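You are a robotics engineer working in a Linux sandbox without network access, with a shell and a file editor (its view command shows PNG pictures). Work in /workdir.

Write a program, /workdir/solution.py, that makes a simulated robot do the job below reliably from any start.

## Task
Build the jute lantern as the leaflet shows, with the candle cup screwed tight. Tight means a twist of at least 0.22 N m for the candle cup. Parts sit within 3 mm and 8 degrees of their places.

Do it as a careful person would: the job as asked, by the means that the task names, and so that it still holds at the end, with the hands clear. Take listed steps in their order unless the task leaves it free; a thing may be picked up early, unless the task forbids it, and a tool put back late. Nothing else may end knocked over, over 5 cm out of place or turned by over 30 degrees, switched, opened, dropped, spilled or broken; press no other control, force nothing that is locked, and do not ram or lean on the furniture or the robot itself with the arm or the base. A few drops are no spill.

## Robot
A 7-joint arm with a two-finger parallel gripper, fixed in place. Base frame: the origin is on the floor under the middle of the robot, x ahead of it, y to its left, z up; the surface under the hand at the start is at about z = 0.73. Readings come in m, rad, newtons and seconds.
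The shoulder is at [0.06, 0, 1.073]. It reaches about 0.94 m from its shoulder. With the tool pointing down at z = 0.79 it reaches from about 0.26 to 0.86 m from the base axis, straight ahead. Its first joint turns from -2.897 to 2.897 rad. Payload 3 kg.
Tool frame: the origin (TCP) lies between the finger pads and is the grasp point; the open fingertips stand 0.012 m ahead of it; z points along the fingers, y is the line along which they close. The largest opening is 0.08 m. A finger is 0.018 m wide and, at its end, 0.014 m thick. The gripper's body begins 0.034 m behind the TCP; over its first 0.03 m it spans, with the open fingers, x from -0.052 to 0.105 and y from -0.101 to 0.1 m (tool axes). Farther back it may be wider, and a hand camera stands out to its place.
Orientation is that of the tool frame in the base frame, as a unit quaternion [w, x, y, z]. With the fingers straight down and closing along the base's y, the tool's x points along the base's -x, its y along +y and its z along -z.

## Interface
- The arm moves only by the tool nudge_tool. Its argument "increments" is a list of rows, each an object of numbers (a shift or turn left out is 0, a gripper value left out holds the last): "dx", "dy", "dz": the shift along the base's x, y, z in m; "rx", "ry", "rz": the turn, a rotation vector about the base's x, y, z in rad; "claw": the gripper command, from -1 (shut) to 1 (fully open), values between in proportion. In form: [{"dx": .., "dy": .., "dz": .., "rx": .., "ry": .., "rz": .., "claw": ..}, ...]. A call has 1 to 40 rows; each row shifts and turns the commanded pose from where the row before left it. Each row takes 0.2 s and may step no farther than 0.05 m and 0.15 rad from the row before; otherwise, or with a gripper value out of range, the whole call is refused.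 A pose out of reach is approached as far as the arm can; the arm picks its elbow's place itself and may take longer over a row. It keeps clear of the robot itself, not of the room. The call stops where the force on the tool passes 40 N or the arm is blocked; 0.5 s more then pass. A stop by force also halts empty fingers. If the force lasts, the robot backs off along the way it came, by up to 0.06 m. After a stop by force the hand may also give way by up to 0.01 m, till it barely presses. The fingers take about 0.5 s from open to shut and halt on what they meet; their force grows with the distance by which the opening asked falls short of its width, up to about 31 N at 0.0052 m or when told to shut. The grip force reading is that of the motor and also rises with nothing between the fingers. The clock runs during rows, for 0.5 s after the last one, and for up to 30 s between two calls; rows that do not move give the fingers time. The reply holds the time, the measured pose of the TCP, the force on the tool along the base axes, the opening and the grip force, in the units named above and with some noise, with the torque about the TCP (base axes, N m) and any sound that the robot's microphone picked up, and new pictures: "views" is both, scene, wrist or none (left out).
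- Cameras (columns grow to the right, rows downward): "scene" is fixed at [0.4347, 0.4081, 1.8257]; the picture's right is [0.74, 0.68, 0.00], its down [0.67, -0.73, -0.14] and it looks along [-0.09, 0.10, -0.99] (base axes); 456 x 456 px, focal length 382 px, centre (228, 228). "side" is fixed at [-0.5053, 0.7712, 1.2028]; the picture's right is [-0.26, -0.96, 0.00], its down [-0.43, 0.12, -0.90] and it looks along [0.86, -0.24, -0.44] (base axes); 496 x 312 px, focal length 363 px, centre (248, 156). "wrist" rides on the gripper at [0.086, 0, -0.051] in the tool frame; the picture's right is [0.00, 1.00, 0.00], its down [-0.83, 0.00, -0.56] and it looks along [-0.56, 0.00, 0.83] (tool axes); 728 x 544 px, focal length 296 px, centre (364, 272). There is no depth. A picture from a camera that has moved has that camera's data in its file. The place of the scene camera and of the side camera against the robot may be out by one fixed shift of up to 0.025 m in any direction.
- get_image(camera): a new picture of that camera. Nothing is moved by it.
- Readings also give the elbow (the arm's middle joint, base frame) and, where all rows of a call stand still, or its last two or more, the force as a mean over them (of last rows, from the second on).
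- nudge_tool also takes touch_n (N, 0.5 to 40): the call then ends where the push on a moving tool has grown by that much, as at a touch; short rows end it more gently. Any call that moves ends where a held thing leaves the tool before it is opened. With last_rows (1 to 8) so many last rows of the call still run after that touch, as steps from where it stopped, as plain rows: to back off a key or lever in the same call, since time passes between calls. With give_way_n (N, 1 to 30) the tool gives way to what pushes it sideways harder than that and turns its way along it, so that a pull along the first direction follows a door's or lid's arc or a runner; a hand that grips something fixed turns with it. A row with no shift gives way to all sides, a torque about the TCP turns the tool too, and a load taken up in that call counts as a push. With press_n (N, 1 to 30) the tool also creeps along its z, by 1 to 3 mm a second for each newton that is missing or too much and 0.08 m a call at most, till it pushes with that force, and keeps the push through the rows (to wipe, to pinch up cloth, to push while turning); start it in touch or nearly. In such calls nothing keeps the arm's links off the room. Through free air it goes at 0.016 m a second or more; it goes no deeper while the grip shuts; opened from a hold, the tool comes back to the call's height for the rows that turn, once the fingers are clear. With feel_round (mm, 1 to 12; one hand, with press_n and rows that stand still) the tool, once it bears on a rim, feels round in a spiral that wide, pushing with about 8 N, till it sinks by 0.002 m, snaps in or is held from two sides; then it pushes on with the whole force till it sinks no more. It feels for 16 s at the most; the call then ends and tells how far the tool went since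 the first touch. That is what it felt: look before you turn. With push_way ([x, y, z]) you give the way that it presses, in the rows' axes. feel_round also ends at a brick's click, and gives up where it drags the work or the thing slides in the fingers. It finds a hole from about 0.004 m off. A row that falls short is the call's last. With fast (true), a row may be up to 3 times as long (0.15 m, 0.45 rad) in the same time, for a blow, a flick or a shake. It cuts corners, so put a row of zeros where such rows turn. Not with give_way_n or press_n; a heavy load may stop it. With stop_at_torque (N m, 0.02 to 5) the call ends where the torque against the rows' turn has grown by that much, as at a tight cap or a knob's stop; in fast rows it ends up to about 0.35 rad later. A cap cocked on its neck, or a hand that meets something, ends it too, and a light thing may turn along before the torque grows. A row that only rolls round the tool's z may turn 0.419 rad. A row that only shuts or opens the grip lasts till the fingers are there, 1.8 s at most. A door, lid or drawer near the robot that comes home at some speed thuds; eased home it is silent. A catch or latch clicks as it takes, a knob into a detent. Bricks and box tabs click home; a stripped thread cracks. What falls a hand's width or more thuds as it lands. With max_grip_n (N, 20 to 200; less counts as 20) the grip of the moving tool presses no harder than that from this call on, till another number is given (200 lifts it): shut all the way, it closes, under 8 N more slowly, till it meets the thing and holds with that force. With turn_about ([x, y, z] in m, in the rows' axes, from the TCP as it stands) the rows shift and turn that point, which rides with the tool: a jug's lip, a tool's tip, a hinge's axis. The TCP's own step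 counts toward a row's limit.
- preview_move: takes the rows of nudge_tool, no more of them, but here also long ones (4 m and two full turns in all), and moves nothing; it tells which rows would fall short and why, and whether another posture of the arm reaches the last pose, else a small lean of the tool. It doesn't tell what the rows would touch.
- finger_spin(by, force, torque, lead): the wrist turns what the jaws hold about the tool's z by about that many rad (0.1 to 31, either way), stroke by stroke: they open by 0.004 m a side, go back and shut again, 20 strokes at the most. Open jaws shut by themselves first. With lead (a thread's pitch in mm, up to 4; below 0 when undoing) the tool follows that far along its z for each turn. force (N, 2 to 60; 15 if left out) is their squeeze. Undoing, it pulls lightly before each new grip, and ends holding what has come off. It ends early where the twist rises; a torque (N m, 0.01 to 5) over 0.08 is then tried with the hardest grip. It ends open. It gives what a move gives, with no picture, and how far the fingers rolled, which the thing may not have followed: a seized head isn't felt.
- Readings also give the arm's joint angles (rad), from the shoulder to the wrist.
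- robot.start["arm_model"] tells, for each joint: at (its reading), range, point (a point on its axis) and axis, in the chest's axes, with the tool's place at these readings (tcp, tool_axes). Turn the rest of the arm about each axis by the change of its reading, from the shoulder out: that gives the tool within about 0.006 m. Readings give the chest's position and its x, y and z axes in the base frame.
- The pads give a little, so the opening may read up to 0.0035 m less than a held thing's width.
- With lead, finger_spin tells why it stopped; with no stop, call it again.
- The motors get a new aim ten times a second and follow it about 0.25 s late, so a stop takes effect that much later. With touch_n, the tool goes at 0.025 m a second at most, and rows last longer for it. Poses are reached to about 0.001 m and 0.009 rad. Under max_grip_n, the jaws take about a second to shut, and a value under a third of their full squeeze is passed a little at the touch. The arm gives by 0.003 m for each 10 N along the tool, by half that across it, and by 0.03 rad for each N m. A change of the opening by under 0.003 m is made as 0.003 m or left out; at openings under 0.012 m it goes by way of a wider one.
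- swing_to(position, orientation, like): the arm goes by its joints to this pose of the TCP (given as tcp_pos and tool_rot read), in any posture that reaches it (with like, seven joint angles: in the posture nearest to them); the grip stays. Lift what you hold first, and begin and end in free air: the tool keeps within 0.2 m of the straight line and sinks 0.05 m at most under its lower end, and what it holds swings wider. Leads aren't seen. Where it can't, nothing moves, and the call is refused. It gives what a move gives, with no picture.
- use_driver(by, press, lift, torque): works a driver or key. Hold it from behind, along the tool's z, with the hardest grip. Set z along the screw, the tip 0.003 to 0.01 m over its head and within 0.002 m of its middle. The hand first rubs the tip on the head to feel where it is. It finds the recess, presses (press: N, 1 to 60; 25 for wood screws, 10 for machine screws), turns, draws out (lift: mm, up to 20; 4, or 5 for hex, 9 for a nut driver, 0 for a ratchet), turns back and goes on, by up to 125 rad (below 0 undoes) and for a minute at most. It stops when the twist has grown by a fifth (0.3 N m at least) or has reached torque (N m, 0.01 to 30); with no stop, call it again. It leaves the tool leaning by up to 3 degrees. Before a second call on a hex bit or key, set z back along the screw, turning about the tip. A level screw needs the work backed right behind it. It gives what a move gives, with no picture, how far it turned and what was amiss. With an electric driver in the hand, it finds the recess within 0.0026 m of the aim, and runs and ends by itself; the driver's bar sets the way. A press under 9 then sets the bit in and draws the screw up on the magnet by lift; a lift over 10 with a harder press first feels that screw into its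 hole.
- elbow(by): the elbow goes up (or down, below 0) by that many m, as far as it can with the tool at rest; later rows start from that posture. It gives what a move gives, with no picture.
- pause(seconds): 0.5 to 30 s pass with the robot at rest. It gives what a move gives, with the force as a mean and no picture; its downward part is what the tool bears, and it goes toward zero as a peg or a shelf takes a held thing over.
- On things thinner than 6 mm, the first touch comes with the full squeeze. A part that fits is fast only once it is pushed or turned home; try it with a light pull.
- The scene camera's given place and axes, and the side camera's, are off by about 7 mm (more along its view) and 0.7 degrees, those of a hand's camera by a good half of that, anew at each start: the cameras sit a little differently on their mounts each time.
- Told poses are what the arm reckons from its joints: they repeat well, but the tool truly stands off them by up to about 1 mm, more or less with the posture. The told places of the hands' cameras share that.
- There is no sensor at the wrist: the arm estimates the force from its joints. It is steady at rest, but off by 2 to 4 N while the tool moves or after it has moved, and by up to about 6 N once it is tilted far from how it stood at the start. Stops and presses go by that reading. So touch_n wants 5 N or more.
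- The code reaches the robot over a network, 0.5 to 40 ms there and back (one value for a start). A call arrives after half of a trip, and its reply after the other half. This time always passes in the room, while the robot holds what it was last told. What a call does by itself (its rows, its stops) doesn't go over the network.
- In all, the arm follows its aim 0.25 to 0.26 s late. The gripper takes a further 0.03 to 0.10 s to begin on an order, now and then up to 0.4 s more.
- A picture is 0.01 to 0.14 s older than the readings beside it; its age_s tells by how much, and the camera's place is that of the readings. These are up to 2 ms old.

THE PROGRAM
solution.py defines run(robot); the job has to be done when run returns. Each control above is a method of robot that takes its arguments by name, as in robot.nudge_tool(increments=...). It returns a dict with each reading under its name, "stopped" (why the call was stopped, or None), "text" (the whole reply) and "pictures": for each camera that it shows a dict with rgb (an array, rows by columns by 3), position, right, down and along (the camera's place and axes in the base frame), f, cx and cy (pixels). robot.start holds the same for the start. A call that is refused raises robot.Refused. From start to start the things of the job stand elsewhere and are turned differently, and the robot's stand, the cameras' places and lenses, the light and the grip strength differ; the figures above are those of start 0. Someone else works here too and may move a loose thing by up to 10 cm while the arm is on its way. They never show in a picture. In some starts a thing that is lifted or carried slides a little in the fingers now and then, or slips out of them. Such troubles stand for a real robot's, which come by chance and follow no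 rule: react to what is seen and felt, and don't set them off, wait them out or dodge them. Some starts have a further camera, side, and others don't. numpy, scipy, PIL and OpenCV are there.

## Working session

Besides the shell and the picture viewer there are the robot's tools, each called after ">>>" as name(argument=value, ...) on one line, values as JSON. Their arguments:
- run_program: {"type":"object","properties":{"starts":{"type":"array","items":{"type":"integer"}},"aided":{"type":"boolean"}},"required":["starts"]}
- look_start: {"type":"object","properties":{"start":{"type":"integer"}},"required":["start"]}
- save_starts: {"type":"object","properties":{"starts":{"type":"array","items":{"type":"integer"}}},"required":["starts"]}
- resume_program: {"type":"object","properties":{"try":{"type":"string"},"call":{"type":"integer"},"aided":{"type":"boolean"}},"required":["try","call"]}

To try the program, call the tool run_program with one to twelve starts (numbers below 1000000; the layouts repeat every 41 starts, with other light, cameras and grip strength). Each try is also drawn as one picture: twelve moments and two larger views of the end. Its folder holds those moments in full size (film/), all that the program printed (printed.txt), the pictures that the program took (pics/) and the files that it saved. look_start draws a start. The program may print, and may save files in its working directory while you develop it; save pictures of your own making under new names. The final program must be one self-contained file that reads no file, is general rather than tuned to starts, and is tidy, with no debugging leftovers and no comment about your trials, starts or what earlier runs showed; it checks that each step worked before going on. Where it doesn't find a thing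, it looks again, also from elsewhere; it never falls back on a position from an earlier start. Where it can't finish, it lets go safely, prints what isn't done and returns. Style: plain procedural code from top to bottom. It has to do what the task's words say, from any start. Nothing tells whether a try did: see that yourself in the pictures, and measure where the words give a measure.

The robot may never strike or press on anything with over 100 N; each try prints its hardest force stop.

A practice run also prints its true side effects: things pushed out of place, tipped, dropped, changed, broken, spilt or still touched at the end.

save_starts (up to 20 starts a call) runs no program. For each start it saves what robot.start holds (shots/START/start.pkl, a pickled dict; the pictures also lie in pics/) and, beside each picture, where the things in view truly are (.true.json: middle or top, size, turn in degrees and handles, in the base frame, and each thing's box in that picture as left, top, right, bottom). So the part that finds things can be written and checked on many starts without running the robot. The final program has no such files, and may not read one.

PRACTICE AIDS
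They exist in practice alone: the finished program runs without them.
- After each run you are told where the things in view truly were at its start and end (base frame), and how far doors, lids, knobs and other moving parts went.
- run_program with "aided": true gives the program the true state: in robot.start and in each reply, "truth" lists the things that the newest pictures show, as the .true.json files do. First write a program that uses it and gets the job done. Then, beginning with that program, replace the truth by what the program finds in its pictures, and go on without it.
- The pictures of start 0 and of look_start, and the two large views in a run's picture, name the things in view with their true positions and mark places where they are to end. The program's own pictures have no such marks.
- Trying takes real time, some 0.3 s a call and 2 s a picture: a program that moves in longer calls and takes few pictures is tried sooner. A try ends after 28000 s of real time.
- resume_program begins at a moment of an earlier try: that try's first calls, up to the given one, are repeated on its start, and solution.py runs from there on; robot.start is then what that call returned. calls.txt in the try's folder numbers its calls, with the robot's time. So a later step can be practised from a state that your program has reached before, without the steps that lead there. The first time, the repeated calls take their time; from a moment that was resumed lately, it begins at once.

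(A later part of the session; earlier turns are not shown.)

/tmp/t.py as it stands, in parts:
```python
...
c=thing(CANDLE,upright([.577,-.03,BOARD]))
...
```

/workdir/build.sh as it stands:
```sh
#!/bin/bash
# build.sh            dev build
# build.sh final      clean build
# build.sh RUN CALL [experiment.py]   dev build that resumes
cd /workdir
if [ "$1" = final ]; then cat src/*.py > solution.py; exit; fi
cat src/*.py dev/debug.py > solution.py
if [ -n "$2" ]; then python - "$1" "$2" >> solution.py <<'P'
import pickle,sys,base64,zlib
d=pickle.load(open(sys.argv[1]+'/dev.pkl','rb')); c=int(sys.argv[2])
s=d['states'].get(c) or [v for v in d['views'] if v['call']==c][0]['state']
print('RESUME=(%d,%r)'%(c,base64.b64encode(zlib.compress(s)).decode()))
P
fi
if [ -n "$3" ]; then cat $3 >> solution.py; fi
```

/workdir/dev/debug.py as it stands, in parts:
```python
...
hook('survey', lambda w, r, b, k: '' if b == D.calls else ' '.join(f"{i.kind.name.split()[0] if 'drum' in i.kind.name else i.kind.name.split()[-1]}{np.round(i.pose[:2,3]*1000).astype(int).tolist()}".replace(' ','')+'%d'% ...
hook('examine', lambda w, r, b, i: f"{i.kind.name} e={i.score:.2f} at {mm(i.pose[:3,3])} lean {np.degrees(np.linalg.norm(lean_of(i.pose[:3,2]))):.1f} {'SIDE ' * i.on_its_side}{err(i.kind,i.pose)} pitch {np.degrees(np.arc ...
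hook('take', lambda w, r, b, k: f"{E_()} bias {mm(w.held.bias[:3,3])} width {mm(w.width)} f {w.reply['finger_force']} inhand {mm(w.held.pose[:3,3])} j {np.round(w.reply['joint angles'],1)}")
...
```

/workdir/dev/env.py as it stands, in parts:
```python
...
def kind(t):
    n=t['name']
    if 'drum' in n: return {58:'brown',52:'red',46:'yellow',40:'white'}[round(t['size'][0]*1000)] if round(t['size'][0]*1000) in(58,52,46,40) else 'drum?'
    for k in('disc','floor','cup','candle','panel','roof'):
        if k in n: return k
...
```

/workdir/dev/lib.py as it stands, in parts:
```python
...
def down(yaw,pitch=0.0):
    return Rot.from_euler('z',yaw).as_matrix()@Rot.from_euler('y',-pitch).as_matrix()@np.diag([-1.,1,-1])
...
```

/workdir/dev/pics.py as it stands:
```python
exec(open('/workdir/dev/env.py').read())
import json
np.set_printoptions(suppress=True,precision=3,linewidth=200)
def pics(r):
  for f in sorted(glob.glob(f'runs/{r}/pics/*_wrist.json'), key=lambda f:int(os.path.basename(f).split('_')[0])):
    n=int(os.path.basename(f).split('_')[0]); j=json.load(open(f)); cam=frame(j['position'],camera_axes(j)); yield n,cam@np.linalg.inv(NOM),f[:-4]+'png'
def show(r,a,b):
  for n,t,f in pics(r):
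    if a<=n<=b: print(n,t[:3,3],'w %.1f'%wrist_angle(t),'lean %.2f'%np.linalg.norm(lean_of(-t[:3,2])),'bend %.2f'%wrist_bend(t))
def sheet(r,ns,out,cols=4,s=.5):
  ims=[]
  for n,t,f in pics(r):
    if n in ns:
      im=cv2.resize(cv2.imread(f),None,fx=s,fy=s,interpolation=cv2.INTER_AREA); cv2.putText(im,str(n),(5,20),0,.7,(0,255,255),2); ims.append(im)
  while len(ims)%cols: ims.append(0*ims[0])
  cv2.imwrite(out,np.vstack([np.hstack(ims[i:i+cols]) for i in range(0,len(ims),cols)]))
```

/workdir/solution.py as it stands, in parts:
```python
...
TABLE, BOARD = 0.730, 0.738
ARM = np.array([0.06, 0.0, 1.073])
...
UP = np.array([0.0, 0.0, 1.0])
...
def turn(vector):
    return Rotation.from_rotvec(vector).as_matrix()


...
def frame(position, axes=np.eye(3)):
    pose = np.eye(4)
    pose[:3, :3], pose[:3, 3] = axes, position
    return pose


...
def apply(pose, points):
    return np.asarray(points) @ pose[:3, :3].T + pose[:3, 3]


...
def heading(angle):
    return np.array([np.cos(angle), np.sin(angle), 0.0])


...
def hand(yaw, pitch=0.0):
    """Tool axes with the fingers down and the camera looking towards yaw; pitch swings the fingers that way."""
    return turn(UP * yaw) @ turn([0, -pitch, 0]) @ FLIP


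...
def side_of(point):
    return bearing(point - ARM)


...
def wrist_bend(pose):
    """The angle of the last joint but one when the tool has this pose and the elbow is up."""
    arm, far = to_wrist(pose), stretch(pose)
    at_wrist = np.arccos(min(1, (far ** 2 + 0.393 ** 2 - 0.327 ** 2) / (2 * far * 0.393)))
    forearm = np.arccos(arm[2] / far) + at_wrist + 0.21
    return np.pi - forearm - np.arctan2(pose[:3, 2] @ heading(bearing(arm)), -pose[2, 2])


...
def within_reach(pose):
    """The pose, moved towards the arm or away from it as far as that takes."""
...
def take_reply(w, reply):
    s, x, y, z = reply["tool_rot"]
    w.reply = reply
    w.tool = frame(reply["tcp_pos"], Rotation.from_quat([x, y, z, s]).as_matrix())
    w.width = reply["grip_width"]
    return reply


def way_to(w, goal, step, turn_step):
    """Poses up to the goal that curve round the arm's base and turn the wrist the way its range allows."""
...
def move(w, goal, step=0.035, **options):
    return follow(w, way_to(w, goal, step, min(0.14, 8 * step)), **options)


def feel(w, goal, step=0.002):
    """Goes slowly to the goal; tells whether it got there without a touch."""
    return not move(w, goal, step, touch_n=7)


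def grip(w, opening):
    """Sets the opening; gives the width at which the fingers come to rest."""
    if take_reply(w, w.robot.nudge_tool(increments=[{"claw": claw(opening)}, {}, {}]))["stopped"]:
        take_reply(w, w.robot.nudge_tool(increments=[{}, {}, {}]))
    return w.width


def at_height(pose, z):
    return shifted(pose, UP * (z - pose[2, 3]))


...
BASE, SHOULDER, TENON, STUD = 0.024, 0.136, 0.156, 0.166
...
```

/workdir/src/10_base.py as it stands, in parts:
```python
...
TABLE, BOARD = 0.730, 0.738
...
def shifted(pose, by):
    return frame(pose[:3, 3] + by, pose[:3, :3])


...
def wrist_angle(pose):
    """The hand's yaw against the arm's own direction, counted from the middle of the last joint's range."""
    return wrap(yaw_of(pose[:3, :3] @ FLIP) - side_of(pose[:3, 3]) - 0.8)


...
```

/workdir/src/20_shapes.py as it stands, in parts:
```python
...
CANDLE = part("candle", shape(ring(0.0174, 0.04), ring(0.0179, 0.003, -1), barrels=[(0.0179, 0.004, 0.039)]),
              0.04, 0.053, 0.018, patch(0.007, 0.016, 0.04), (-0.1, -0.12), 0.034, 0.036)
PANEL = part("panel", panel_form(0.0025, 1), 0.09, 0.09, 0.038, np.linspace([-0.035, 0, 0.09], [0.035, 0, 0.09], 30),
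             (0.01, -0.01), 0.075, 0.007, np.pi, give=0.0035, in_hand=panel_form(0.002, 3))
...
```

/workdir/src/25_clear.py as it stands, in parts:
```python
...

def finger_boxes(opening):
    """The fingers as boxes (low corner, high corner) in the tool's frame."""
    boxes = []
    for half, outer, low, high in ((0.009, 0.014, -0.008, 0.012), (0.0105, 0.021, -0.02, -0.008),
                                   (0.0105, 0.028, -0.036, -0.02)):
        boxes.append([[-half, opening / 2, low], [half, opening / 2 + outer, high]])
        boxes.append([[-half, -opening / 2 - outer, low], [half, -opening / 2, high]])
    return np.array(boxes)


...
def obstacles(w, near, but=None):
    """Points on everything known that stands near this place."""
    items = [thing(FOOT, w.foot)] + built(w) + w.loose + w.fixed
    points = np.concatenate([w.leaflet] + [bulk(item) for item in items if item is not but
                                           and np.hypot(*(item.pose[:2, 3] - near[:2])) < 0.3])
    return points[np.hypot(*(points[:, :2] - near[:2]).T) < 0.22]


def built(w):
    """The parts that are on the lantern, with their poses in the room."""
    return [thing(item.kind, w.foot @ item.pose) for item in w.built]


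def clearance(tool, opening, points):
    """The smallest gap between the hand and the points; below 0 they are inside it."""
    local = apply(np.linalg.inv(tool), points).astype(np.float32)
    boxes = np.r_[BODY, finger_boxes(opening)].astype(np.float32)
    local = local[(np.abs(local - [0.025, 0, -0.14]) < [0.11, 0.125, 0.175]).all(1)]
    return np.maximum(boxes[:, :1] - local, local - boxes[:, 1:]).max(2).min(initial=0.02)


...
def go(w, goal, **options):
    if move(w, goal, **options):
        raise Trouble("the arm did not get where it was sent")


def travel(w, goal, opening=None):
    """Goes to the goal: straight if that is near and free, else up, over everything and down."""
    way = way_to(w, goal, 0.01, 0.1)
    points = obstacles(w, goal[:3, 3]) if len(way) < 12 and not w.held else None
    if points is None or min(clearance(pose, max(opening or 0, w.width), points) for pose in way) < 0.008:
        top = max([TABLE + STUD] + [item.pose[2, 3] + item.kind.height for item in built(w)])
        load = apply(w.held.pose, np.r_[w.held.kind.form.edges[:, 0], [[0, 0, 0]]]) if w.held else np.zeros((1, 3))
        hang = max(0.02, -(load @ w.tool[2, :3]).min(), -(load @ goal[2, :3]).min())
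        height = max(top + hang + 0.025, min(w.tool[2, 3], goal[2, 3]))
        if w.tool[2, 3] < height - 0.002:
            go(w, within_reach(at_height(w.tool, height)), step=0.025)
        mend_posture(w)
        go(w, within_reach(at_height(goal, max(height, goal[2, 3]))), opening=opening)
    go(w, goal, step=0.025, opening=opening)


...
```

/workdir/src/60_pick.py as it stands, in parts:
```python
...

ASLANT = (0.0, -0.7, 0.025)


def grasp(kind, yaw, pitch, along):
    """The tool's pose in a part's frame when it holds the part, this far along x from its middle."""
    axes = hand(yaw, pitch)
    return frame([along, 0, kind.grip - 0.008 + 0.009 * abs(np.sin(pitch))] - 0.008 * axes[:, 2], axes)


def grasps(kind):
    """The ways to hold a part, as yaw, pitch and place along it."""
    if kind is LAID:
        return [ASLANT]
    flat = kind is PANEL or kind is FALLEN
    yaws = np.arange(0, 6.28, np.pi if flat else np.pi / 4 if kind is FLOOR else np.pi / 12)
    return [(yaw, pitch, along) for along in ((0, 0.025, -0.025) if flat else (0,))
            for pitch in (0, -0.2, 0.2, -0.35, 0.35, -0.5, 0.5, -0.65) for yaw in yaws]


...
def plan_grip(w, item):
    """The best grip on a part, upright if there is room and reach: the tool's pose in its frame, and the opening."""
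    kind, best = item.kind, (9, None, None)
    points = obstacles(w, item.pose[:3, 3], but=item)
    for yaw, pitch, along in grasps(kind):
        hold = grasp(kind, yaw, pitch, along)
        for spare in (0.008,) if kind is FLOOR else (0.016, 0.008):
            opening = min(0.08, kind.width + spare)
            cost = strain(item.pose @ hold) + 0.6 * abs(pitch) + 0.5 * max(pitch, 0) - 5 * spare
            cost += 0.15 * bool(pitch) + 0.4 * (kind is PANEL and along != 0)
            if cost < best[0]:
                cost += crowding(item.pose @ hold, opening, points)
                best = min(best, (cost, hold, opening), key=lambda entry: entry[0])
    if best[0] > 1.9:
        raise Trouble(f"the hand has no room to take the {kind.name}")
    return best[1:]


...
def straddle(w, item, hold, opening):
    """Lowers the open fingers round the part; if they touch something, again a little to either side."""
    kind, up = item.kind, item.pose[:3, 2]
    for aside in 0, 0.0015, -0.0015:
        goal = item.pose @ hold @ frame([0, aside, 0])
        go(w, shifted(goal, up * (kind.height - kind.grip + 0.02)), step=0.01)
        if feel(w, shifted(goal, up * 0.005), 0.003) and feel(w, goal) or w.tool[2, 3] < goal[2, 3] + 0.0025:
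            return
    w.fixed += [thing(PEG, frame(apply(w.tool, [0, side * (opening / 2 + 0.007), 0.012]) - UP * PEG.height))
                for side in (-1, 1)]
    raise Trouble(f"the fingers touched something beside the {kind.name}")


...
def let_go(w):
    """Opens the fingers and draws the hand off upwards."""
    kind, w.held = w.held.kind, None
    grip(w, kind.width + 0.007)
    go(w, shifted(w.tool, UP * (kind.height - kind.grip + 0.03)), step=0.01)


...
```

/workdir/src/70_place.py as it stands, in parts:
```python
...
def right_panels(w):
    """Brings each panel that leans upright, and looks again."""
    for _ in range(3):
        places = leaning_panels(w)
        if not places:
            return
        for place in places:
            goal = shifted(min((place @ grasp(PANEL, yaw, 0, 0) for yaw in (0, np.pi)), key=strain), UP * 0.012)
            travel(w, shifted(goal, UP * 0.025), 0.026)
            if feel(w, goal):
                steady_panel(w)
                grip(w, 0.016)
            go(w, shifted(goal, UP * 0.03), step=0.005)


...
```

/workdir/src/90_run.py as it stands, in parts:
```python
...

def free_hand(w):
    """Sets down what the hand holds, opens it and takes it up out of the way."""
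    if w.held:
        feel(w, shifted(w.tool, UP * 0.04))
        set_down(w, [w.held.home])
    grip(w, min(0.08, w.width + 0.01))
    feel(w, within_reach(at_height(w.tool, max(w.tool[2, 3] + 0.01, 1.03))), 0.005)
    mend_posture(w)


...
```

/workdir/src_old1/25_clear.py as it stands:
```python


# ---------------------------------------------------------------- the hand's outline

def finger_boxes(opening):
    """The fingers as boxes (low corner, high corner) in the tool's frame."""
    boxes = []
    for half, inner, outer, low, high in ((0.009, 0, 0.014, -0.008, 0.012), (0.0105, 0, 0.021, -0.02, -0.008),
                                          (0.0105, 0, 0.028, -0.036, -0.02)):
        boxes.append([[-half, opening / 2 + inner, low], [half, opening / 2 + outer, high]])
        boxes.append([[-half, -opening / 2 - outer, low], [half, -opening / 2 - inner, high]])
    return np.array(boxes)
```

```bash
cd /workdir && sed -i '/^def bulk2/,$d' /tmp/t.py && cat >> /tmp/t.py <<'P'
pts=obstacles(w,c.pose[:3,3],but=c)
for g in (.034,.04,.044,.046,.048):
  CANDLE.grip=g; R=[]
  for yaw in np.arange(0,6.28,np.pi/48):
    for pitch in (0,.05,-.05,.1,-.1,.2,-.2,.35,-.35):
      t=c.pose@grasp(CANDLE,yaw,pitch,0); R.append((round(1000*float(clearance(t,.044,pts)),1),round(float(wrist_angle(t)),2),pitch))
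  print(g,sorted(R)[::-1][:8])
P
python /tmp/t.py; cat dev/geo.py | head -30; python -c "
exec(open('dev/pics.py').read()); sheet('076_start29',[841,860,891,893],'/tmp/a.png',2,.8)"; ls runs/076_start29/film
```

```text
0.034 [(-1.5, 2.46, 0.35), (-1.5, -0.68, -0.35), (-2.4, 2.4, 0.35), (-2.4, -0.74, -0.35), (-4.8, 2.53, 0.35), (-4.8, 2.33, 0.35), (-4.8, -0.61, -0.35), (-4.8, -0.81, -0.35)]
0.04 [(-2.1, -2.44, 0.05), (-2.2, 2.46, 0.35), (-2.2, -0.68, -0.35), (-2.4, 2.4, 0.35), (-2.4, -0.74, -0.35), (-2.5, -2.38, 0.1), (-2.9, 0.96, 0.1), (-2.9, 0.57, 0.2)]
0.044 [(0.0, -2.44, 0), (-1.2, 1.03, 0), (-1.4, 2.46, 0.35), (-1.4, -0.68, -0.35), (-1.8, 2.4, 0.35), (-1.8, -0.74, -0.35), (-1.9, -2.44, 0.05), (-2.1, 0.7, -0.05)]
0.046 [(0.6, -2.44, 0), (-0.2, 0.96, -0.05), (-0.2, 0.89, -0.05), (-0.2, 0.83, -0.05), (-0.2, -2.18, -0.05), (-0.2, -2.25, -0.05), (-0.2, -2.31, -0.05), (-0.3, 1.02, -0.05)]
0.048 [(1.8, -2.25, -0.05), (1.8, -2.31, -0.05), (1.7, -2.38, -0.05), (1.7, -2.44, -0.05), (1.6, 0.96, -0.05), (1.6, 0.89, -0.05), (1.6, 0.83, -0.05), (1.6, 0.76, -0.05)]
from env import *
def dims(make,p0,cases,slack,rounds=5,sd=.001,fixed=(),first=(4,3,2,1.5,1)):
    """cases: list of [views,pose]; joint fit of dims"""
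    p=dict(p0); keys=[k for k in p if k not in fixed]; slack=np.array(slack,float)
    for it in range(rounds):
        F=make(**p); H=np.eye(len(keys))/sd**2*1; g=np.array([(p0[k]-p[k])/sd**2 for k in keys]); qs=[]
        Fs=[make(**{**p,k:p[k]+2e-7}) for k in keys]
        for c in cases:
            c[1],q=fit(c[0],F,c[1],slack,first if it==0 else (1.5,1)); qs.append(q)
            J=[];K=[];r=[];W=[]
            for v in c[0]:
                pts,px,n,dark=outline(v,F,c[1])
                if not len(px): continue
                o,cl=nearest_edges(v,F,px,n,dark,1.5 if it<2 else 1)
                oth=[outline(v,G,c[1])[1] for G in Fs]+[outline(v,F,c[1]@frame(e[:3]*2e-7,turn(e[3:]*2e-7)))[1] for e in np.eye(6)]
                if any(len(a)!=len(px) for a in oth): continue
                D=np.array([((a-px)*n).sum(1)/2e-7 for a in oth]).T
                J.append(D[:,:-6]);K.append(D[:,-6:]*slack);r.append(o);W.append(cl/(1+(o/(1.0 if it<2 else .6))**2))
            if not J: continue
            J,K,r,W=map(np.concatenate,(J,K,r,W)); A=np.linalg.inv((K.T*W)@K+np.eye(6)); B=(J.T*W)@K
            H+=(J.T*W)@J-B@A@B.T; g+=(J.T*W)@r-B@A@((K.T*W)@r)
        for k,dv in zip(keys,np.linalg.solve(H,g)): p[k]+=dv
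    print({k:round(float(v)*1000,2) for k,v in p.items()},'support',np.round(np.percentile(qs,[0,25,50,100]),2))
    return p
def cases(kinds,starts=None):
    return [[V,upright(t['centre'],np.radians(t['yaw'])),s,t] for s,t,V in partviews(kinds,starts) if not t['tilt']]
def report(C):
    e=np.array([c[1][:3,3]-c[3]['centre'] for c in C])*1000; tl=[np.degrees(np.linalg.norm(lean_of(c[1][:3,2]))) for c in C]
    print('  n',len(C),'mean',e.mean(0).round(2),'sd',e.std(0).round(2),'tilt',np.round(np.percentile(tl,[50,90,100]),1),'z',e[:,2].round(1))
FREE=[.003,.003,.003,.02,.02,0]
00_0s.png
01_53s.png
02_140s.png
03_200s.png
04_313s.png
05_464s.png
06_734s.png
07_1013s.png
08_1259s.png
09_1471s.png
10_1816s.png
11_2056s.png
```

View /tmp/a.png

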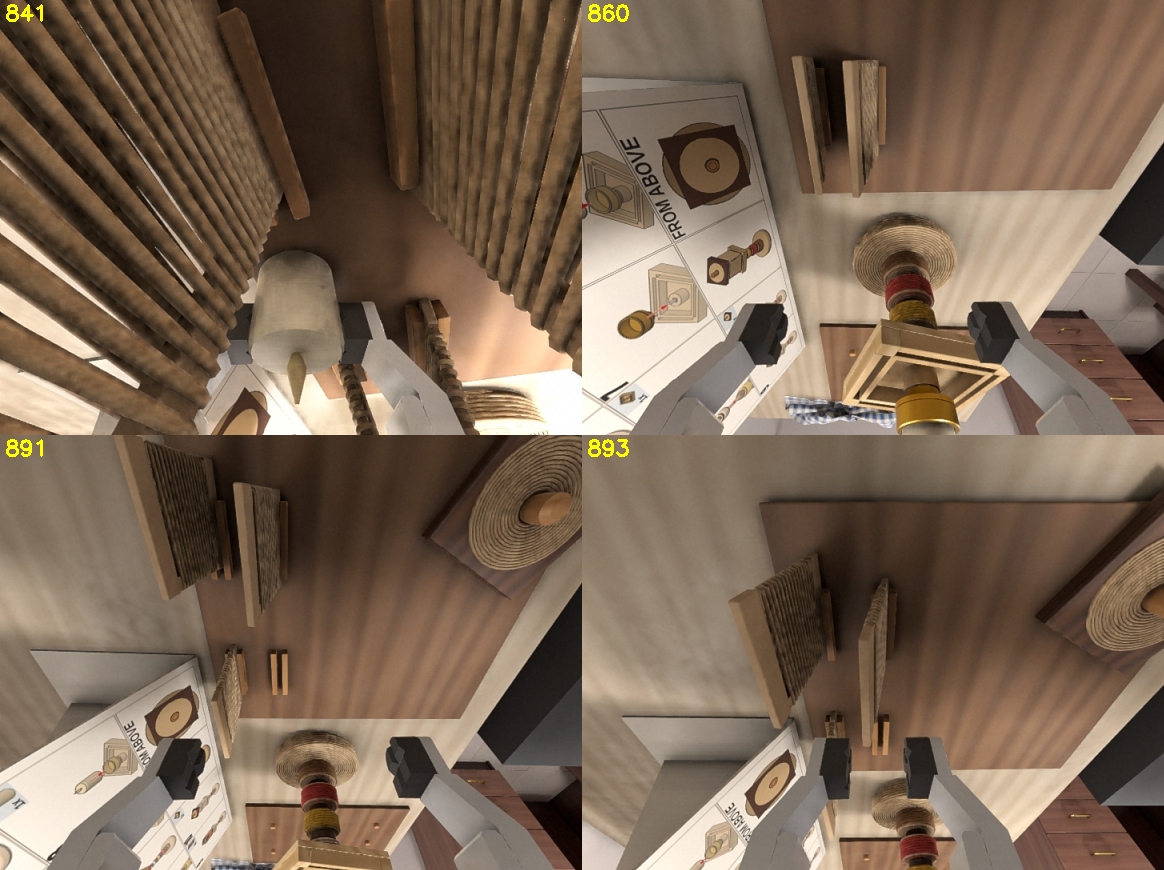

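```bash
cd /workdir && cat src/*.py > solution.py && cat >> solution.py <<'P'

def run(robot):
    w = SimpleNamespace(robot=robot, held=None)
    take_reply(w, robot.start)
    tip = np.array([.465, .07, TABLE + STUD]); ax = hand(side_of(tip) + 1.57)
    grip(w, 0.0)
    move(w, frame(tip + UP * .1, ax))
    def probe(x, y):
        at = lambda z: frame(tip - ax @ [x, y, z], ax)
        move(w, at(0.02)); move(w, at(-0.028), .02)
        hit = not feel(w, at(-0.07), .003)
        p = apply(np.linalg.inv(w.tool), tip); move(w, at(0.02), .03)
        return '%.0f' % (-1000 * p[2]) if hit else '--'
    for x, ys in ((-.054, (0, .015)), (-.047, (0, .015, .025, .033)), (-.038, (0, .025, .033, .06)), (-.033, (.06,)), (-.029, (.06,)), (-.025, (.06,)), (-.021, (.06,)),
                  (.025, (.06,)), (.029, (.06,)), (.033, (0, .06,)), (.045, (0,)), (.066, (0,)), (.075, (0,)), (.085, (0, .016, .02)), (.095, (0, .016, .02)), (.105, (0,))):
        print(x, [(y, probe(x, y)) for y in ys])
P
```

```text
(no output)
```

>>> run_program(starts=[28], aided=true)

```text
start 28: the program ran to its end; ended at 180 s after 114 calls; force stops 6, the hardest at 97 N; side effects: none; picture: runs/079_start28/film.png
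truly, at the start (base frame, m): wound drum middle [0.515, 0.3, 0.749], turned -101.0 degrees; walnut disc middle [0.335, 0.478, 0.743], turned -91.0 degrees; wound drum middle [0.402, 0.469, 0.749], turned -109.0 degrees; walnut disc middle [0.333, 0.389, 0.743], turned -91.0 degrees; wound drum middle [0.272, 0.46, 0.746], turned 65.0 degrees; walnut disc middle [0.357, 0.263, 0.743], turned 17.0 degrees; wound drum middle [0.418, 0.344, 0.747], turned 147.0 degrees; slotted lantern floor middle [0.317, -0.13, 0.748], turned 39.0 degrees; battery candle middle [0.471, -0.333, 0.764], turned 19.0 degrees; wound shade panel middle [0.502, -0.145, 0.783], turned -83.0 degrees; wound shade panel middle [0.552, -0.138, 0.783], turned -83.0 degrees; wound shade panel middle [0.52, -0.283, 0.783], turned -83.0 degrees; wound shade panel middle [0.57, -0.277, 0.783], turned -83.0 degrees; lantern roof middle [0.372, -0.309, 0.756], turned -180.0 degrees; candle cup middle [0.562, -0.357, 0.75], turned 8.0 degrees; lantern foot middle [0.465, 0.07, 0.813], turned -90.0 degrees
truly, at the end (base frame, m): wound drum middle [0.515, 0.3, 0.749], turned -101.0 degrees; walnut disc middle [0.335, 0.478, 0.743], turned -91.0 degrees; wound drum middle [0.402, 0.469, 0.749], turned -109.0 degrees; walnut disc middle [0.333, 0.389, 0.743], turned -91.0 degrees; wound drum middle [0.272, 0.46, 0.746], turned 65.0 degrees; walnut disc middle [0.357, 0.263, 0.743], turned 17.0 degrees; wound drum middle [0.418, 0.344, 0.747], turned 147.0 degrees; slotted lantern floor middle [0.317, -0.13, 0.748], turned 39.0 degrees; battery candle middle [0.471, -0.333, 0.764], turned 19.0 degrees; wound shade panel middle [0.502, -0.145, 0.783], turned -83.0 degrees; wound shade panel middle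 [0.552, -0.138, 0.783], turned -83.0 degrees; wound shade panel middle [0.52, -0.283, 0.783], turned -83.0 degrees; wound shade panel middle [0.57, -0.277, 0.783], turned -83.0 degrees; lantern roof middle [0.372, -0.309, 0.756], turned -180.0 degrees; candle cup middle [0.562, -0.357, 0.75], turned 8.0 degrees; lantern foot middle [0.465, 0.07, 0.813], turned -90.0 degrees
-0.054 [(0, '46'), (0.015, '46')]
-0.047 [(0, '46'), (0.015, '46'), (0.025, '--'), (0.033, '--')]
-0.038 [(0, '46'), (0.025, '--'), (0.033, '--'), (0.06, '--')]
-0.033 [(0.06, '--')]
-0.029 [(0.06, '--')]
-0.025 [(0.06, '--')]
-0.021 [(0.06, '46')]
0.025 [(0.06, '--')]
0.029 [(0.06, '--')]
0.033 [(0, '--'), (0.06, '--')]
0.045 [(0, '--')]
0.066 [(0, '--')]
0.075 [(0, '63')]
0.085 [(0, '55'), (0.016, '--'), (0.02, '--')]
0.095 [(0, '50'), (0.016, '--'), (0.02, '--')]
0.105 [(0, '63')]
```

```bash
cd /workdir && python - <<'P'
p='src/25_clear.py'; s=open(p).read()
a=s.index('BODY = '); b=s.index('\n\n\ndef finger_boxes')
s=s[:a]+'''BODY = np.array([[[-0.022, -0.103, -0.11], [0.022, 0.103, -0.034]], [[-0.033, -0.103, -0.11], [0.033, 0.103, -0.069]],
                 [[-0.055, -0.022, -0.11], [0.0, 0.022, -0.046]], [[0.07, -0.014, -0.11], [0.109, 0.014, -0.046]],
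                 [[0.03, -0.018, -0.11], [0.109, 0.018, -0.069]], [[-0.062, -0.062, -0.3], [0.062, 0.062, -0.1]]])'''+s[b:]
open(p,'w').write(s)
P
python /tmp/t.py
```

```text
0.034 [(-1.5, 2.46, 0.35), (-1.5, -0.68, -0.35), (-2.1, -1.99, 0.2), (-2.4, 2.4, 0.35), (-2.4, -0.74, -0.35), (-3.2, 0.57, 0.2), (-3.3, 0.5, 0.2), (-3.8, -1.92, 0.2)]
0.04 [(-0.5, -2.38, 0.1), (-0.9, -1.99, 0.2), (-1.8, 0.96, 0.05), (-1.9, -2.38, 0.05), (-2.0, 0.57, 0.2), (-2.1, -2.44, 0.05), (-2.2, 2.46, 0.35), (-2.2, -0.68, -0.35)]
0.044 [(0.9, -2.38, 0.05), (0.4, 0.96, 0.05), (0.0, 0.96, 0), (0.0, 0.89, 0), (0.0, 0.83, 0), (0.0, 0.76, 0), (0.0, 0.7, 0), (0.0, -2.18, 0)]
0.046 [(2.0, 0.96, 0), (2.0, 0.89, 0), (2.0, 0.83, 0), (2.0, 0.76, 0), (2.0, -2.18, 0), (2.0, -2.25, 0), (2.0, -2.31, 0), (2.0, -2.38, 0)]
0.048 [(4.0, 0.89, 0), (4.0, 0.83, 0), (4.0, 0.76, 0), (4.0, -2.25, 0), (4.0, -2.31, 0), (4.0, -2.38, 0), (3.1, 0.96, 0), (3.1, -2.18, 0)]
```

```bash
cd /workdir && python - <<'P'
p='src/25_clear.py'; s=open(p).read()
a=s.index('def travel')
s=s[:a]+'''def rolled_over(w):
    """Whether the wrist has turned onto its back in passing through its straight position. It then bends little."""
    return abs(w.reply["joint angles"][4]) > 1.5


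def mend_posture(w):
    """Takes the hand high up and brings elbow and wrist back to their usual posture, if they have left it."""
    if rolled_over(w) or abs(w.reply["joint angles"][2]) > (1.4 if w.held else 0.8):
        side, rise = side_of(w.tool[:3, 3]), max(0, 1.13 - w.tool[2, 3])
        outwards = turn(2 * rise * rolled_over(w) * np.cross(heading(side), UP))
        move(w, within_reach(frame(w.tool[:3, 3] + UP * rise, outwards @ w.tool[:3, :3])), 0.025)
        x, y, z, s = Rotation.from_matrix(hand(side + 0.8)).as_quat().tolist()
        place = ARM * [1, 1, 0] + 0.5 * heading(side) + UP * 1.14
        try:
            take_reply(w, w.robot.swing_to(position=place.tolist(), orientation=[s, x, y, z],
                                           like=[float(side), 0.0, 0.0, 1.9, 0.0, 1.2, -0.8]))
        except w.robot.Refused:
            take_reply(w, w.robot.elbow(by=0.2))


def travel(w, goal, opening=None):
    """Goes to the goal: straight if that is near and free, else up, over everything and down."""
    way = way_to(w, goal, 0.01, 0.1)
    points = obstacles(w, goal[:3, 3]) if len(way) < 12 and not w.held and not rolled_over(w) else None
    if points is None or min(clearance(pose, max(opening or 0, w.width), points) for pose in way) < 0.008:
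        mend_posture(w)
        top = max([TABLE + STUD] + [item.pose[2, 3] + item.kind.height for item in built(w)])
        load = apply(w.held.pose, np.r_[w.held.kind.form.edges[:, 0], [[0, 0, 0]]]) if w.held else np.zeros((1, 3))
        hang = max(0.02, -(load @ w.tool[2, :3]).min(), -(load @ goal[2, :3]).min())
        height = max(top + hang + 0.025, min(w.tool[2, 3], goal[2, 3]))
        if w.tool[2, 3] < height - 0.002:
            go(w, within_reach(at_height(w.tool, height)), step=0.025)
        go(w, within_reach(at_height(goal, max(height, goal[2, 3]))), opening=opening)
    go(w, goal, step=0.025, opening=opening)
'''
open(p,'w').write(s)
P
cat src/*.py > solution.py && cat >> solution.py <<'P'

def run(robot):
    global move
    np.set_printoptions(suppress=True, precision=2)
    class R:
        Refused = robot.Refused
        def __getattr__(s, n):
            def g(**k):
                try: r = getattr(robot, n)(**k)
                except robot.Refused as e: print('REFUSED', n, str(e)[:150]); raise
                if s.v: print(' ', n[:5], np.array(r['tcp_pos']), np.array(r['joint angles']), r['stopped'], 'OUT' * ('out of reach' in r['text']))
                return r
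            return g
    rb = R(); rb.v = False
    w = SimpleNamespace(robot=rb, held=None)
    take_reply(w, robot.start)
    mend_posture(w)
    A = frame([.451,.258,.802], turn([.263,-.466,0]) @ hand(-2.626))
    B = frame([.523,.3,.829], turn([.113,-.193,0]) @ hand(-2.614))
    move(w, at_height(A, .955)); move(w, A, step=.025); rb.v = True; move(w, B, step=.025); mend_posture(w); rb.v = False
    for r, wr, pitch in ((.36, 1.5, -.2), (.42, 2.0, -.5), (.42, -1.2, .5), (.55, -.4, .65), (.33, .3, .1), (.40, -2.2, -.5), (.62, 2.0, -.8)):
        side = 1.62
        P = frame(ARM * [1, 1, 0] + heading(side) * r + UP * .79, hand(side + .8 + wr, pitch))
        move(w, at_height(P, .96)); move(w, P, .025); print(r, wr, pitch, 'bend %.2f' % wrist_bend(P), np.array(w.reply['joint angles']))
        rb.v = True; mend_posture(w); rb.v = False
        if move(w, at_height(w.tool, 1.05), .025): print('SHORT', np.array(w.reply['joint angles'])); mend_posture(w)
P
```

```text
(no output)
```

>>> resume_program(try="076_start30", call=412)

```text
start 30: the program ran to its end; ended at 924 s after 36 calls; force stops 0; side effects: none; picture: runs/080_start30/film.png
truly, at the start (base frame, m): wound drum middle [0.03, 0.531, 0.749], turned 143.0 degrees; walnut disc middle [-0.115, 0.754, 0.743], turned -51.0 degrees; wound drum middle [0.027, 0.734, 0.749], turned 136.0 degrees; walnut disc middle [0.013, 0.65, 0.743], turned 81.0 degrees; wound drum middle [-0.165, 0.69, 0.746], turned 71.0 degrees; walnut disc middle [0.054, 0.61, 0.743], turned -171.0 degrees; wound drum middle [0.103, 0.649, 0.747], turned -85.0 degrees; slotted lantern floor middle [0.325, 0.265, 0.748], turned 61.0 degrees; battery candle middle [0.524, 0.3, 0.764], turned -152.0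 degrees; wound shade panel middle [0.455, 0.427, 0.783], turned -46.0 degrees; wound shade panel middle [0.491, 0.462, 0.783], turned -46.0 degrees; wound shade panel middle [0.553, 0.327, 0.783], turned -46.0 degrees; wound shade panel middle [0.589, 0.362, 0.783], turned -46.0 degrees; lantern roof middle [0.459, 0.165, 0.756], turned 178.0 degrees; candle cup middle [0.424, 0.339, 0.75], turned -134.0 degrees; lantern foot middle [0.279, 0.52, 0.813], turned -45.0 degrees
truly, at the end (base frame, m): wound drum middle [0.28, 0.518, 0.765], turned 106.0 degrees; wound drum middle [0.281, 0.518, 0.797], turned 99.0 degrees; wound drum middle [0.28, 0.517, 0.828], turned 8.0 degrees; slotted lantern floor middle [0.281, 0.518, 0.876], turned 30.0 degrees; battery candle middle [0.524, 0.3, 0.764], turned -152.0 degrees; wound shade panel middle [0.455, 0.427, 0.783], turned -46.0 degrees; wound shade panel middle [0.491, 0.462, 0.783], turned -46.0 degrees; wound shade panel middle [0.553, 0.327, 0.783], turned -46.0 degrees; wound shade panel middle [0.589, 0.362, 0.783], turned -46.0 degrees; lantern roof middle [0.459, 0.165, 0.756], turned 178.0 degrees; candle cup middle [0.281, 0.518, 0.898], turned 66.0 degrees; drum board middle [0.052, 0.717, 0.737], turned -45.0 degrees; lantern foot middle [0.281, 0.518, 0.813], turned -59.0 degrees
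  nudge [0.52 0.3  0.83] [ 0.79  0.7  -0.32  1.7  -2.79 -0.57 -0.24] None 
  nudge [0.52 0.3  1.13] [ 2.46  0.11 -1.99  1.98 -2.81 -0.41 -0.26] None 
  swing [0.48 0.27 1.14] [ 0.58 -0.19 -0.    2.1  -0.    1.22 -0.8 ] None 
0.36 1.5 -0.2 bend -0.08 [ 0.95  0.26  0.48  2.72 -1.47  0.24 -1.06]
0.42 2.0 -0.5 bend -0.57 [ 0.93  0.37  0.56  2.54 -2.29  0.35 -0.75]
  nudge [0.04 0.49 1.13] [ 1.33 -0.41  0.21  2.47 -2.57  0.1  -0.22] None 
  swing [0.04 0.5  1.14] [ 1.54 -0.19  0.07  2.1   0.01  1.23 -0.81] None 
0.42 -1.2 0.5 bend -0.55 [ 0.35  0.65  1.07  2.62 -2.16  0.66  2.07]
  nudge [0.04 0.49 1.13] [-0.4   1.02  2.1   2.69 -2.13  0.87  1.86] None 
  swing [0.04 0.5  1.14] [ 1.65 -0.19 -0.03  2.1  -0.01  1.22 -0.79] None 
0.55 -0.4 0.65 bend -0.50 [ 1.76  0.51 -0.09  2.19  2.22  0.3  -2.48]
  nudge [0.03 0.55 1.13] [ 1.78 -0.26 -0.15  2.41  2.5   0.35 -2.88] None 
  swing [0.03 0.5  1.14] [ 1.53 -0.19  0.08  2.1   0.02  1.22 -0.81] None 
0.33 0.3 0.1 bend 0.01 [ 1.79  0.17 -0.01  2.85  0.94  0.1  -1.87]
0.4 -2.2 -0.5 bend 0.43 [1.41 0.3  0.1  2.54 0.84 0.62 0.52]
0.62 2.0 -0.8 bend -0.60 [ 1.63  0.63 -0.03  1.98 -2.37  0.32 -0.5 ]
  nudge [0.03 0.62 1.13] [ 1.56 -0.06  0.09  2.26 -2.61  0.56 -0.2 ] None 
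  swing [0.03 0.5  1.14] [ 1.58 -0.19  0.04  2.1   0.01  1.23 -0.81] None
```

```bash
cd /workdir && python - <<'P'
p='src/60_pick.py'; s=open(p).read()
def rep(a,b):
    global s
    assert s.count(a)==1,a
    s=s.replace(a,b)
rep('''def grasp(kind, yaw, pitch, along):
    """The tool's pose in a part's frame when it holds the part, this far along x from its middle."""
    axes = hand(yaw, pitch)
    return frame([along, 0, kind.grip - 0.008 + 0.009 * abs(np.sin(pitch))] - 0.008 * axes[:, 2], axes)
''','''def grasp(kind, yaw, pitch=0.0, along=0.0, rise=0.0):
    """The tool's pose in a part's frame when it holds the part, this far along x and above the usual place."""
    axes = hand(yaw, pitch)
    return frame([along, 0, kind.grip + rise - 0.008 + 0.009 * abs(np.sin(pitch))] - 0.008 * axes[:, 2], axes)
''')
rep("ASLANT = (0.0, -0.7, 0.025)","ASLANT = (0.0, -0.7, 0.025, 0.0)")
rep('''    """The ways to hold a part, as yaw, pitch and place along it."""''','''    """The ways to hold a part, as yaw, pitch, place along it and rise. The candle can be held by its very top."""''')
rep('''    return [(yaw, pitch, along) for along in ((0, 0.025, -0.025) if flat else (0,))
            for pitch in (0, -0.2, 0.2, -0.35, 0.35, -0.5, 0.5, -0.65) for yaw in yaws]
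''','''    deep = [(yaw, pitch, along, 0) for along in ((0, 0.025, -0.025) if flat else (0,))
            for pitch in (0, -0.2, 0.2, -0.35, 0.35, -0.5, 0.5, -0.65) for yaw in yaws]
    return deep + [(yaw, 0, 0, rise) for rise in (0.006, 0.012) for yaw in yaws if kind is CANDLE]
''')
rep('''    for yaw, pitch, along in grasps(kind):
        hold = grasp(kind, yaw, pitch, along)
''','''    for yaw, pitch, along, rise in grasps(kind):
        hold = grasp(kind, yaw, pitch, along, rise)
''')
rep("cost += 0.15 * bool(pitch) + 0.4 * (kind is PANEL and along != 0)","cost += 0.15 * bool(pitch) + 0.4 * (kind is PANEL and along != 0) + 30 * rise")
rep('''    kind, up = item.kind, item.pose[:3, 2]
''','''    up, above = item.pose[:3, 2], (w.tool - item.pose @ hold)[2, 3]
''')
rep('''        go(w, shifted(goal, up * (kind.height - kind.grip + 0.02)), step=0.01)
        if feel(w, shifted(goal, up * 0.005), 0.003) and''','''        go(w, shifted(goal, up * (above - 0.007)), step=0.01)
        if feel(w, shifted(goal, up * 0.005)) and''')
rep("touched something beside the {kind.name}","touched something beside the {item.kind.name}")
open(p,'w').write(s)
p='src/70_place.py'; s=open(p).read()
rep("grasp(PANEL, yaw, 0, 0)","grasp(PANEL, yaw)")
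open(p,'w').write(s)
p='src/90_run.py'; s=open(p).read()
rep('''def run(robot):''','''def withdraw(w):
    """Frees the hand at the end. A part that cannot be taken back to its place is lowered onto what is under it."""
    try:
        free_hand(w)
    except Trouble:
        if w.held:
            feel(w, at_height(w.tool, BOARD))
            let_go(w)
        free_hand(w)


def run(robot):''')
rep('''    try:
        free_hand(w)
    except (Trouble, robot.Refused) as trouble:''','''    try:
        withdraw(w)
    except (Trouble, robot.Refused) as trouble:''')
open(p,'w').write(s)
P
./build.sh && python -c "import solution" ; awk 'length>120' src/*.py; rm -f log.txt; sed -i 's/room {mm(clearance/hold {mm(r[0][2,3])} room {mm(clearance/' dev/debug.py; ./build.sh; cat dev/short.sh
```

```text
#!/bin/bash
# short.sh RUN FROM_PATTERN LINES
sed -n "/$2/,\$p" /workdir/runs/$1/log.txt | grep -vE "swing_to|find_lantern_again|rummage|\] take e|TROUBLE in take|  stop  \[" | sed -E 's/ (t|real)=[0-9]+//g; s/ open 0\.[0-9]+//; s/(room [0-9.-]{3,4})[0-9]*/\1/' | cut -c1-${4:-170} | head -$3
```

>>> run_program(starts=[29,30,32,70], aided=true)

```text
start 29: the program ran to its end; ended at 1131 s after 617 calls; force stops 0; side effects: none; picture: runs/081_start29/film.png
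truly, at the start (base frame, m): wound drum middle [0.486, 0.643, 0.749], turned -102.0 degrees; walnut disc middle [0.339, 0.581, 0.743], turned -155.0 degrees; wound drum middle [0.386, 0.653, 0.749], turned 74.0 degrees; walnut disc middle [0.388, 0.45, 0.743], turned -8.0 degrees; wound drum middle [0.58, 0.651, 0.748], turned 31.0 degrees; walnut disc middle [0.452, 0.445, 0.743], turned 46.0 degrees; wound drum middle [0.401, 0.543, 0.747], turned -151.0 degrees; slotted lantern floor middle [0.33, 0.042, 0.748], turned -88.0 degrees; battery candle middle [0.577, -0.03, 0.764], turned 5.0 degrees; wound shade panel middle [0.515, 0.039, 0.783], turned -88.0 degrees; wound shade panel middle [0.565, 0.041, 0.783], turned -88.0 degrees; wound shade panel middle [0.52, -0.101, 0.783], turned -88.0 degrees; wound shade panel middle [0.57, -0.099, 0.783], turned -88.0 degrees; lantern roof middle [0.323, -0.136, 0.756], turned -117.0 degrees; candle cup middle [0.446, -0.054, 0.75], turned 44.0 degrees; drum board middle [0.425, 0.534, 0.737], turned -90.0 degrees
truly, at the end (base frame, m): wound drum middle [0.463, 0.219, 0.765], turned -118.0 degrees; walnut disc middle [0.464, 0.219, 0.843], turned 172.0 degrees; wound drum middle [0.463, 0.219, 0.797], turned 36.0 degrees; walnut disc middle [0.463, 0.219, 0.813], turned -25.0 degrees; wound drum middle [0.463, 0.219, 0.828], turned -16.0 degrees; walnut disc middle [0.464, 0.219, 0.781], turned -15.0 degrees; wound drum middle [0.464, 0.219, 0.857], turned 171.0 degrees; slotted lantern floor middle [0.464, 0.219, 0.876], turned -106.0 degrees; wound shade panel middle [0.476, 0.261, 0.917], turned -16.0 degrees; wound shade panel middle [0.452, 0.178, 0.917], turned 164.0 degrees; wound shade panel middle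 [0.422, 0.231, 0.917], turned -106.0 degrees; wound shade panel middle [0.505, 0.207, 0.917], turned -106.0 degrees; lantern roof middle [0.463, 0.219, 0.97], turned -16.0 degrees; candle cup middle [0.463, 0.219, 0.898], turned -118.0 degrees; lantern foot middle [0.463, 0.219, 0.813], turned -105.0 degrees; leaflet middle [0.718, 0.235, 0.863], turned -90.0 degrees
Setback: the yellow drum slipped out of the fingers.
The lantern is built.

start 30: the program ran to its end; ended at 1026 s after 578 calls; force stops 0; side effects: none; picture: runs/081_start30/film.png
truly, at the start (base frame, m): wound drum middle [0.03, 0.531, 0.749], turned 143.0 degrees; walnut disc middle [-0.115, 0.754, 0.743], turned -51.0 degrees; wound drum middle [0.027, 0.734, 0.749], turned 136.0 degrees; walnut disc middle [0.013, 0.65, 0.743], turned 81.0 degrees; wound drum middle [-0.165, 0.69, 0.746], turned 71.0 degrees; walnut disc middle [0.054, 0.61, 0.743], turned -171.0 degrees; wound drum middle [0.103, 0.649, 0.747], turned -85.0 degrees; slotted lantern floor middle [0.325, 0.265, 0.748], turned 61.0 degrees; battery candle middle [0.524, 0.3, 0.764], turned -152.0 degrees; wound shade panel middle [0.455, 0.427, 0.783], turned -46.0 degrees; wound shade panel middle [0.491, 0.462, 0.783], turned -46.0 degrees; wound shade panel middle [0.553, 0.327, 0.783], turned -46.0 degrees; wound shade panel middle [0.589, 0.362, 0.783], turned -46.0 degrees; lantern roof middle [0.459, 0.165, 0.756], turned 178.0 degrees; candle cup middle [0.424, 0.339, 0.75], turned -134.0 degrees; lantern foot middle [0.279, 0.52, 0.813], turned -45.0 degrees
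truly, at the end (base frame, m): wound drum middle [0.279, 0.52, 0.765], turned 111.0 degrees; walnut disc middle [0.279, 0.52, 0.781], turned -104.0 degrees; wound drum middle [0.279, 0.52, 0.797], turned 101.0 degrees; walnut disc middle [0.279, 0.521, 0.843], turned 22.0 degrees; wound drum middle [0.279, 0.52, 0.828], turned 12.0 degrees; walnut disc middle [0.279, 0.52, 0.813], turned -157.0 degrees; wound drum middle [0.279, 0.521, 0.857], turned -122.0 degrees; slotted lantern floor middle [0.279, 0.52, 0.876], turned 30.0 degrees; battery candle middle [0.28, 0.52, 0.924], turned -78.0 degrees; wound shade panel middle [0.242, 0.499, 0.917], turned -60.0 degrees; wound shade panel middle [0.3, 0.483, 0.917], turned -150.0 degrees; wound shade panel middle [0.258, 0.557, 0.917], turned -151.0 degrees; wound shade panel middle [0.317, 0.541, 0.917], turned -61.0 degrees; lantern roof middle [0.279, 0.52, 0.97], turned -150.0 degrees; candle cup middle [0.279, 0.52, 0.898], turned 62.0 degrees; lantern foot middle [0.279, 0.52, 0.813], turned -59.0 degrees
The lantern is built.

start 32: the program ran to its end; ended at 1342 s after 664 calls; force stops 0; side effects: none; picture: runs/081_start32/film.png
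truly, at the start (base frame, m): wound drum middle [0.286, 0.714, 0.749], turned 68.0 degrees; walnut disc middle [0.129, 0.576, 0.743], turned 130.0 degrees; wound drum middle [0.153, 0.665, 0.749], turned 61.0 degrees; walnut disc middle [0.077, 0.6, 0.743], turned -81.0 degrees; wound drum middle [0.186, 0.799, 0.748], turned 65.0 degrees; walnut disc middle [0.007, 0.677, 0.743], turned 168.0 degrees; wound drum middle [0.086, 0.744, 0.747], turned 123.0 degrees; slotted lantern floor middle [0.443, 0.252, 0.748], turned -48.0 degrees; battery candle middle [0.597, 0.254, 0.764], turned 75.0 degrees; wound shade panel middle [0.586, 0.37, 0.783], turned -48.0 degrees; wound shade panel middle [0.623, 0.403, 0.783], turned -48.0 degrees; wound shade panel middle [0.681, 0.266, 0.783], turned -48.0 degrees; wound shade panel middle [0.718, 0.3, 0.783], turned -48.0 degrees; lantern roof middle [0.63, 0.125, 0.756], turned -11.0 degrees; candle cup middle [0.505, 0.328, 0.75], turned 60.0 degrees; drum board middle [0.165, 0.651, 0.737], turned -47.0 degrees
truly, at the end (base frame, m): wound drum middle [0.385, 0.485, 0.765], turned 92.0 degrees; walnut disc middle [0.385, 0.484, 0.843], turned 107.0 degrees; wound drum middle [0.385, 0.484, 0.797], turned 38.0 degrees; walnut disc middle [0.385, 0.485, 0.781], turned -103.0 degrees; wound drum middle [0.386, 0.484, 0.828], turned 88.0 degrees; walnut disc middle [0.385, 0.484, 0.813], turned 145.0 degrees; wound drum middle [0.386, 0.484, 0.857], turned 100.0 degrees; slotted lantern floor middle [0.458, 0.223, 0.748], turned -46.0 degrees; battery candle middle [0.597, 0.254, 0.764], turned 75.0 degrees; wound shade panel middle [0.586, 0.37, 0.783], turned -48.0 degrees; wound shade panel middle [0.623, 0.403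, 0.783], turned -48.0 degrees; wound shade panel middle [0.681, 0.266, 0.783], turned -48.0 degrees; wound shade panel middle [0.718, 0.3, 0.783], turned -48.0 degrees; lantern roof middle [0.63, 0.125, 0.756], turned -11.0 degrees; candle cup middle [0.505, 0.328, 0.75], turned 60.0 degrees; shade board middle [0.571, 0.261, 0.739], turned -48.0 degrees
Setback: the lantern is not where it was.
Setback: the floor has been moved.
Setback: the lantern is not where it was.
Setback: the lantern is not where it was.
Setback: the lantern is not where it was.
Setback: the lantern is not where it was.
Setback: the lantern is not where it was.
Setback: the lantern is not where it was.
Not done: fit the floor, put on the candle cup, tighten the candle cup, put in the candle, slot in the panel, slot in the panel, slot in the panel, slot in the panel, put on the roof.

start 70: the program ran to its end; ended at 1017 s after 569 calls; force stops 0; side effects: none; picture: runs/081_start70/film.png
truly, at the start (base frame, m): wound drum middle [0.486, 0.643, 0.749], turned -102.0 degrees; walnut disc middle [0.339, 0.581, 0.743], turned -155.0 degrees; wound drum middle [0.386, 0.653, 0.749], turned 74.0 degrees; walnut disc middle [0.388, 0.45, 0.743], turned -8.0 degrees; wound drum middle [0.58, 0.651, 0.748], turned 31.0 degrees; walnut disc middle [0.452, 0.445, 0.743], turned 46.0 degrees; wound drum middle [0.401, 0.543, 0.747], turned -151.0 degrees; slotted lantern floor middle [0.33, 0.042, 0.748], turned -88.0 degrees; battery candle middle [0.577, -0.03, 0.764], turned 5.0 degrees; wound shade panel middle [0.515, 0.039, 0.783], turned -88.0 degrees; wound shade panel middle [0.565, 0.041, 0.783], turned -88.0 degrees; wound shade panel middle [0.52,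 -0.101, 0.783], turned -88.0 degrees; wound shade panel middle [0.57, -0.099, 0.783], turned -88.0 degrees; lantern roof middle [0.323, -0.136, 0.756], turned -117.0 degrees; candle cup middle [0.446, -0.054, 0.75], turned 44.0 degrees; drum board middle [0.425, 0.534, 0.737], turned -90.0 degrees
truly, at the end (base frame, m): wound drum middle [0.464, 0.22, 0.765], turned -120.0 degrees; walnut disc middle [0.463, 0.219, 0.813], turned 166.0 degrees; wound drum middle [0.463, 0.219, 0.797], turned 36.0 degrees; walnut disc middle [0.463, 0.219, 0.781], turned -2.0 degrees; wound drum middle [0.464, 0.219, 0.828], turned -123.0 degrees; walnut disc middle [0.464, 0.219, 0.843], turned 6.0 degrees; wound drum middle [0.464, 0.22, 0.857], turned 169.0 degrees; slotted lantern floor middle [0.464, 0.219, 0.876], turned -109.0 degrees; wound shade panel middle [0.505, 0.206, 0.917], turned -109.0 degrees; wound shade panel middle [0.45, 0.178, 0.917], turned 161.0 degrees; wound shade panel middle [0.478, 0.26, 0.917], turned -19.0 degrees; wound shade panel middle [0.423, 0.233, 0.917], turned -109.0 degrees; lantern roof middle [0.464, 0.219, 0.97], turned -19.0 degrees; candle cup middle [0.464, 0.219, 0.898], turned -119.0 degrees; lantern foot middle [0.464, 0.219, 0.813], turned -108.0 degrees; leaflet middle [0.718, 0.235, 0.863], turned -90.0 degrees
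The lantern is built.
```

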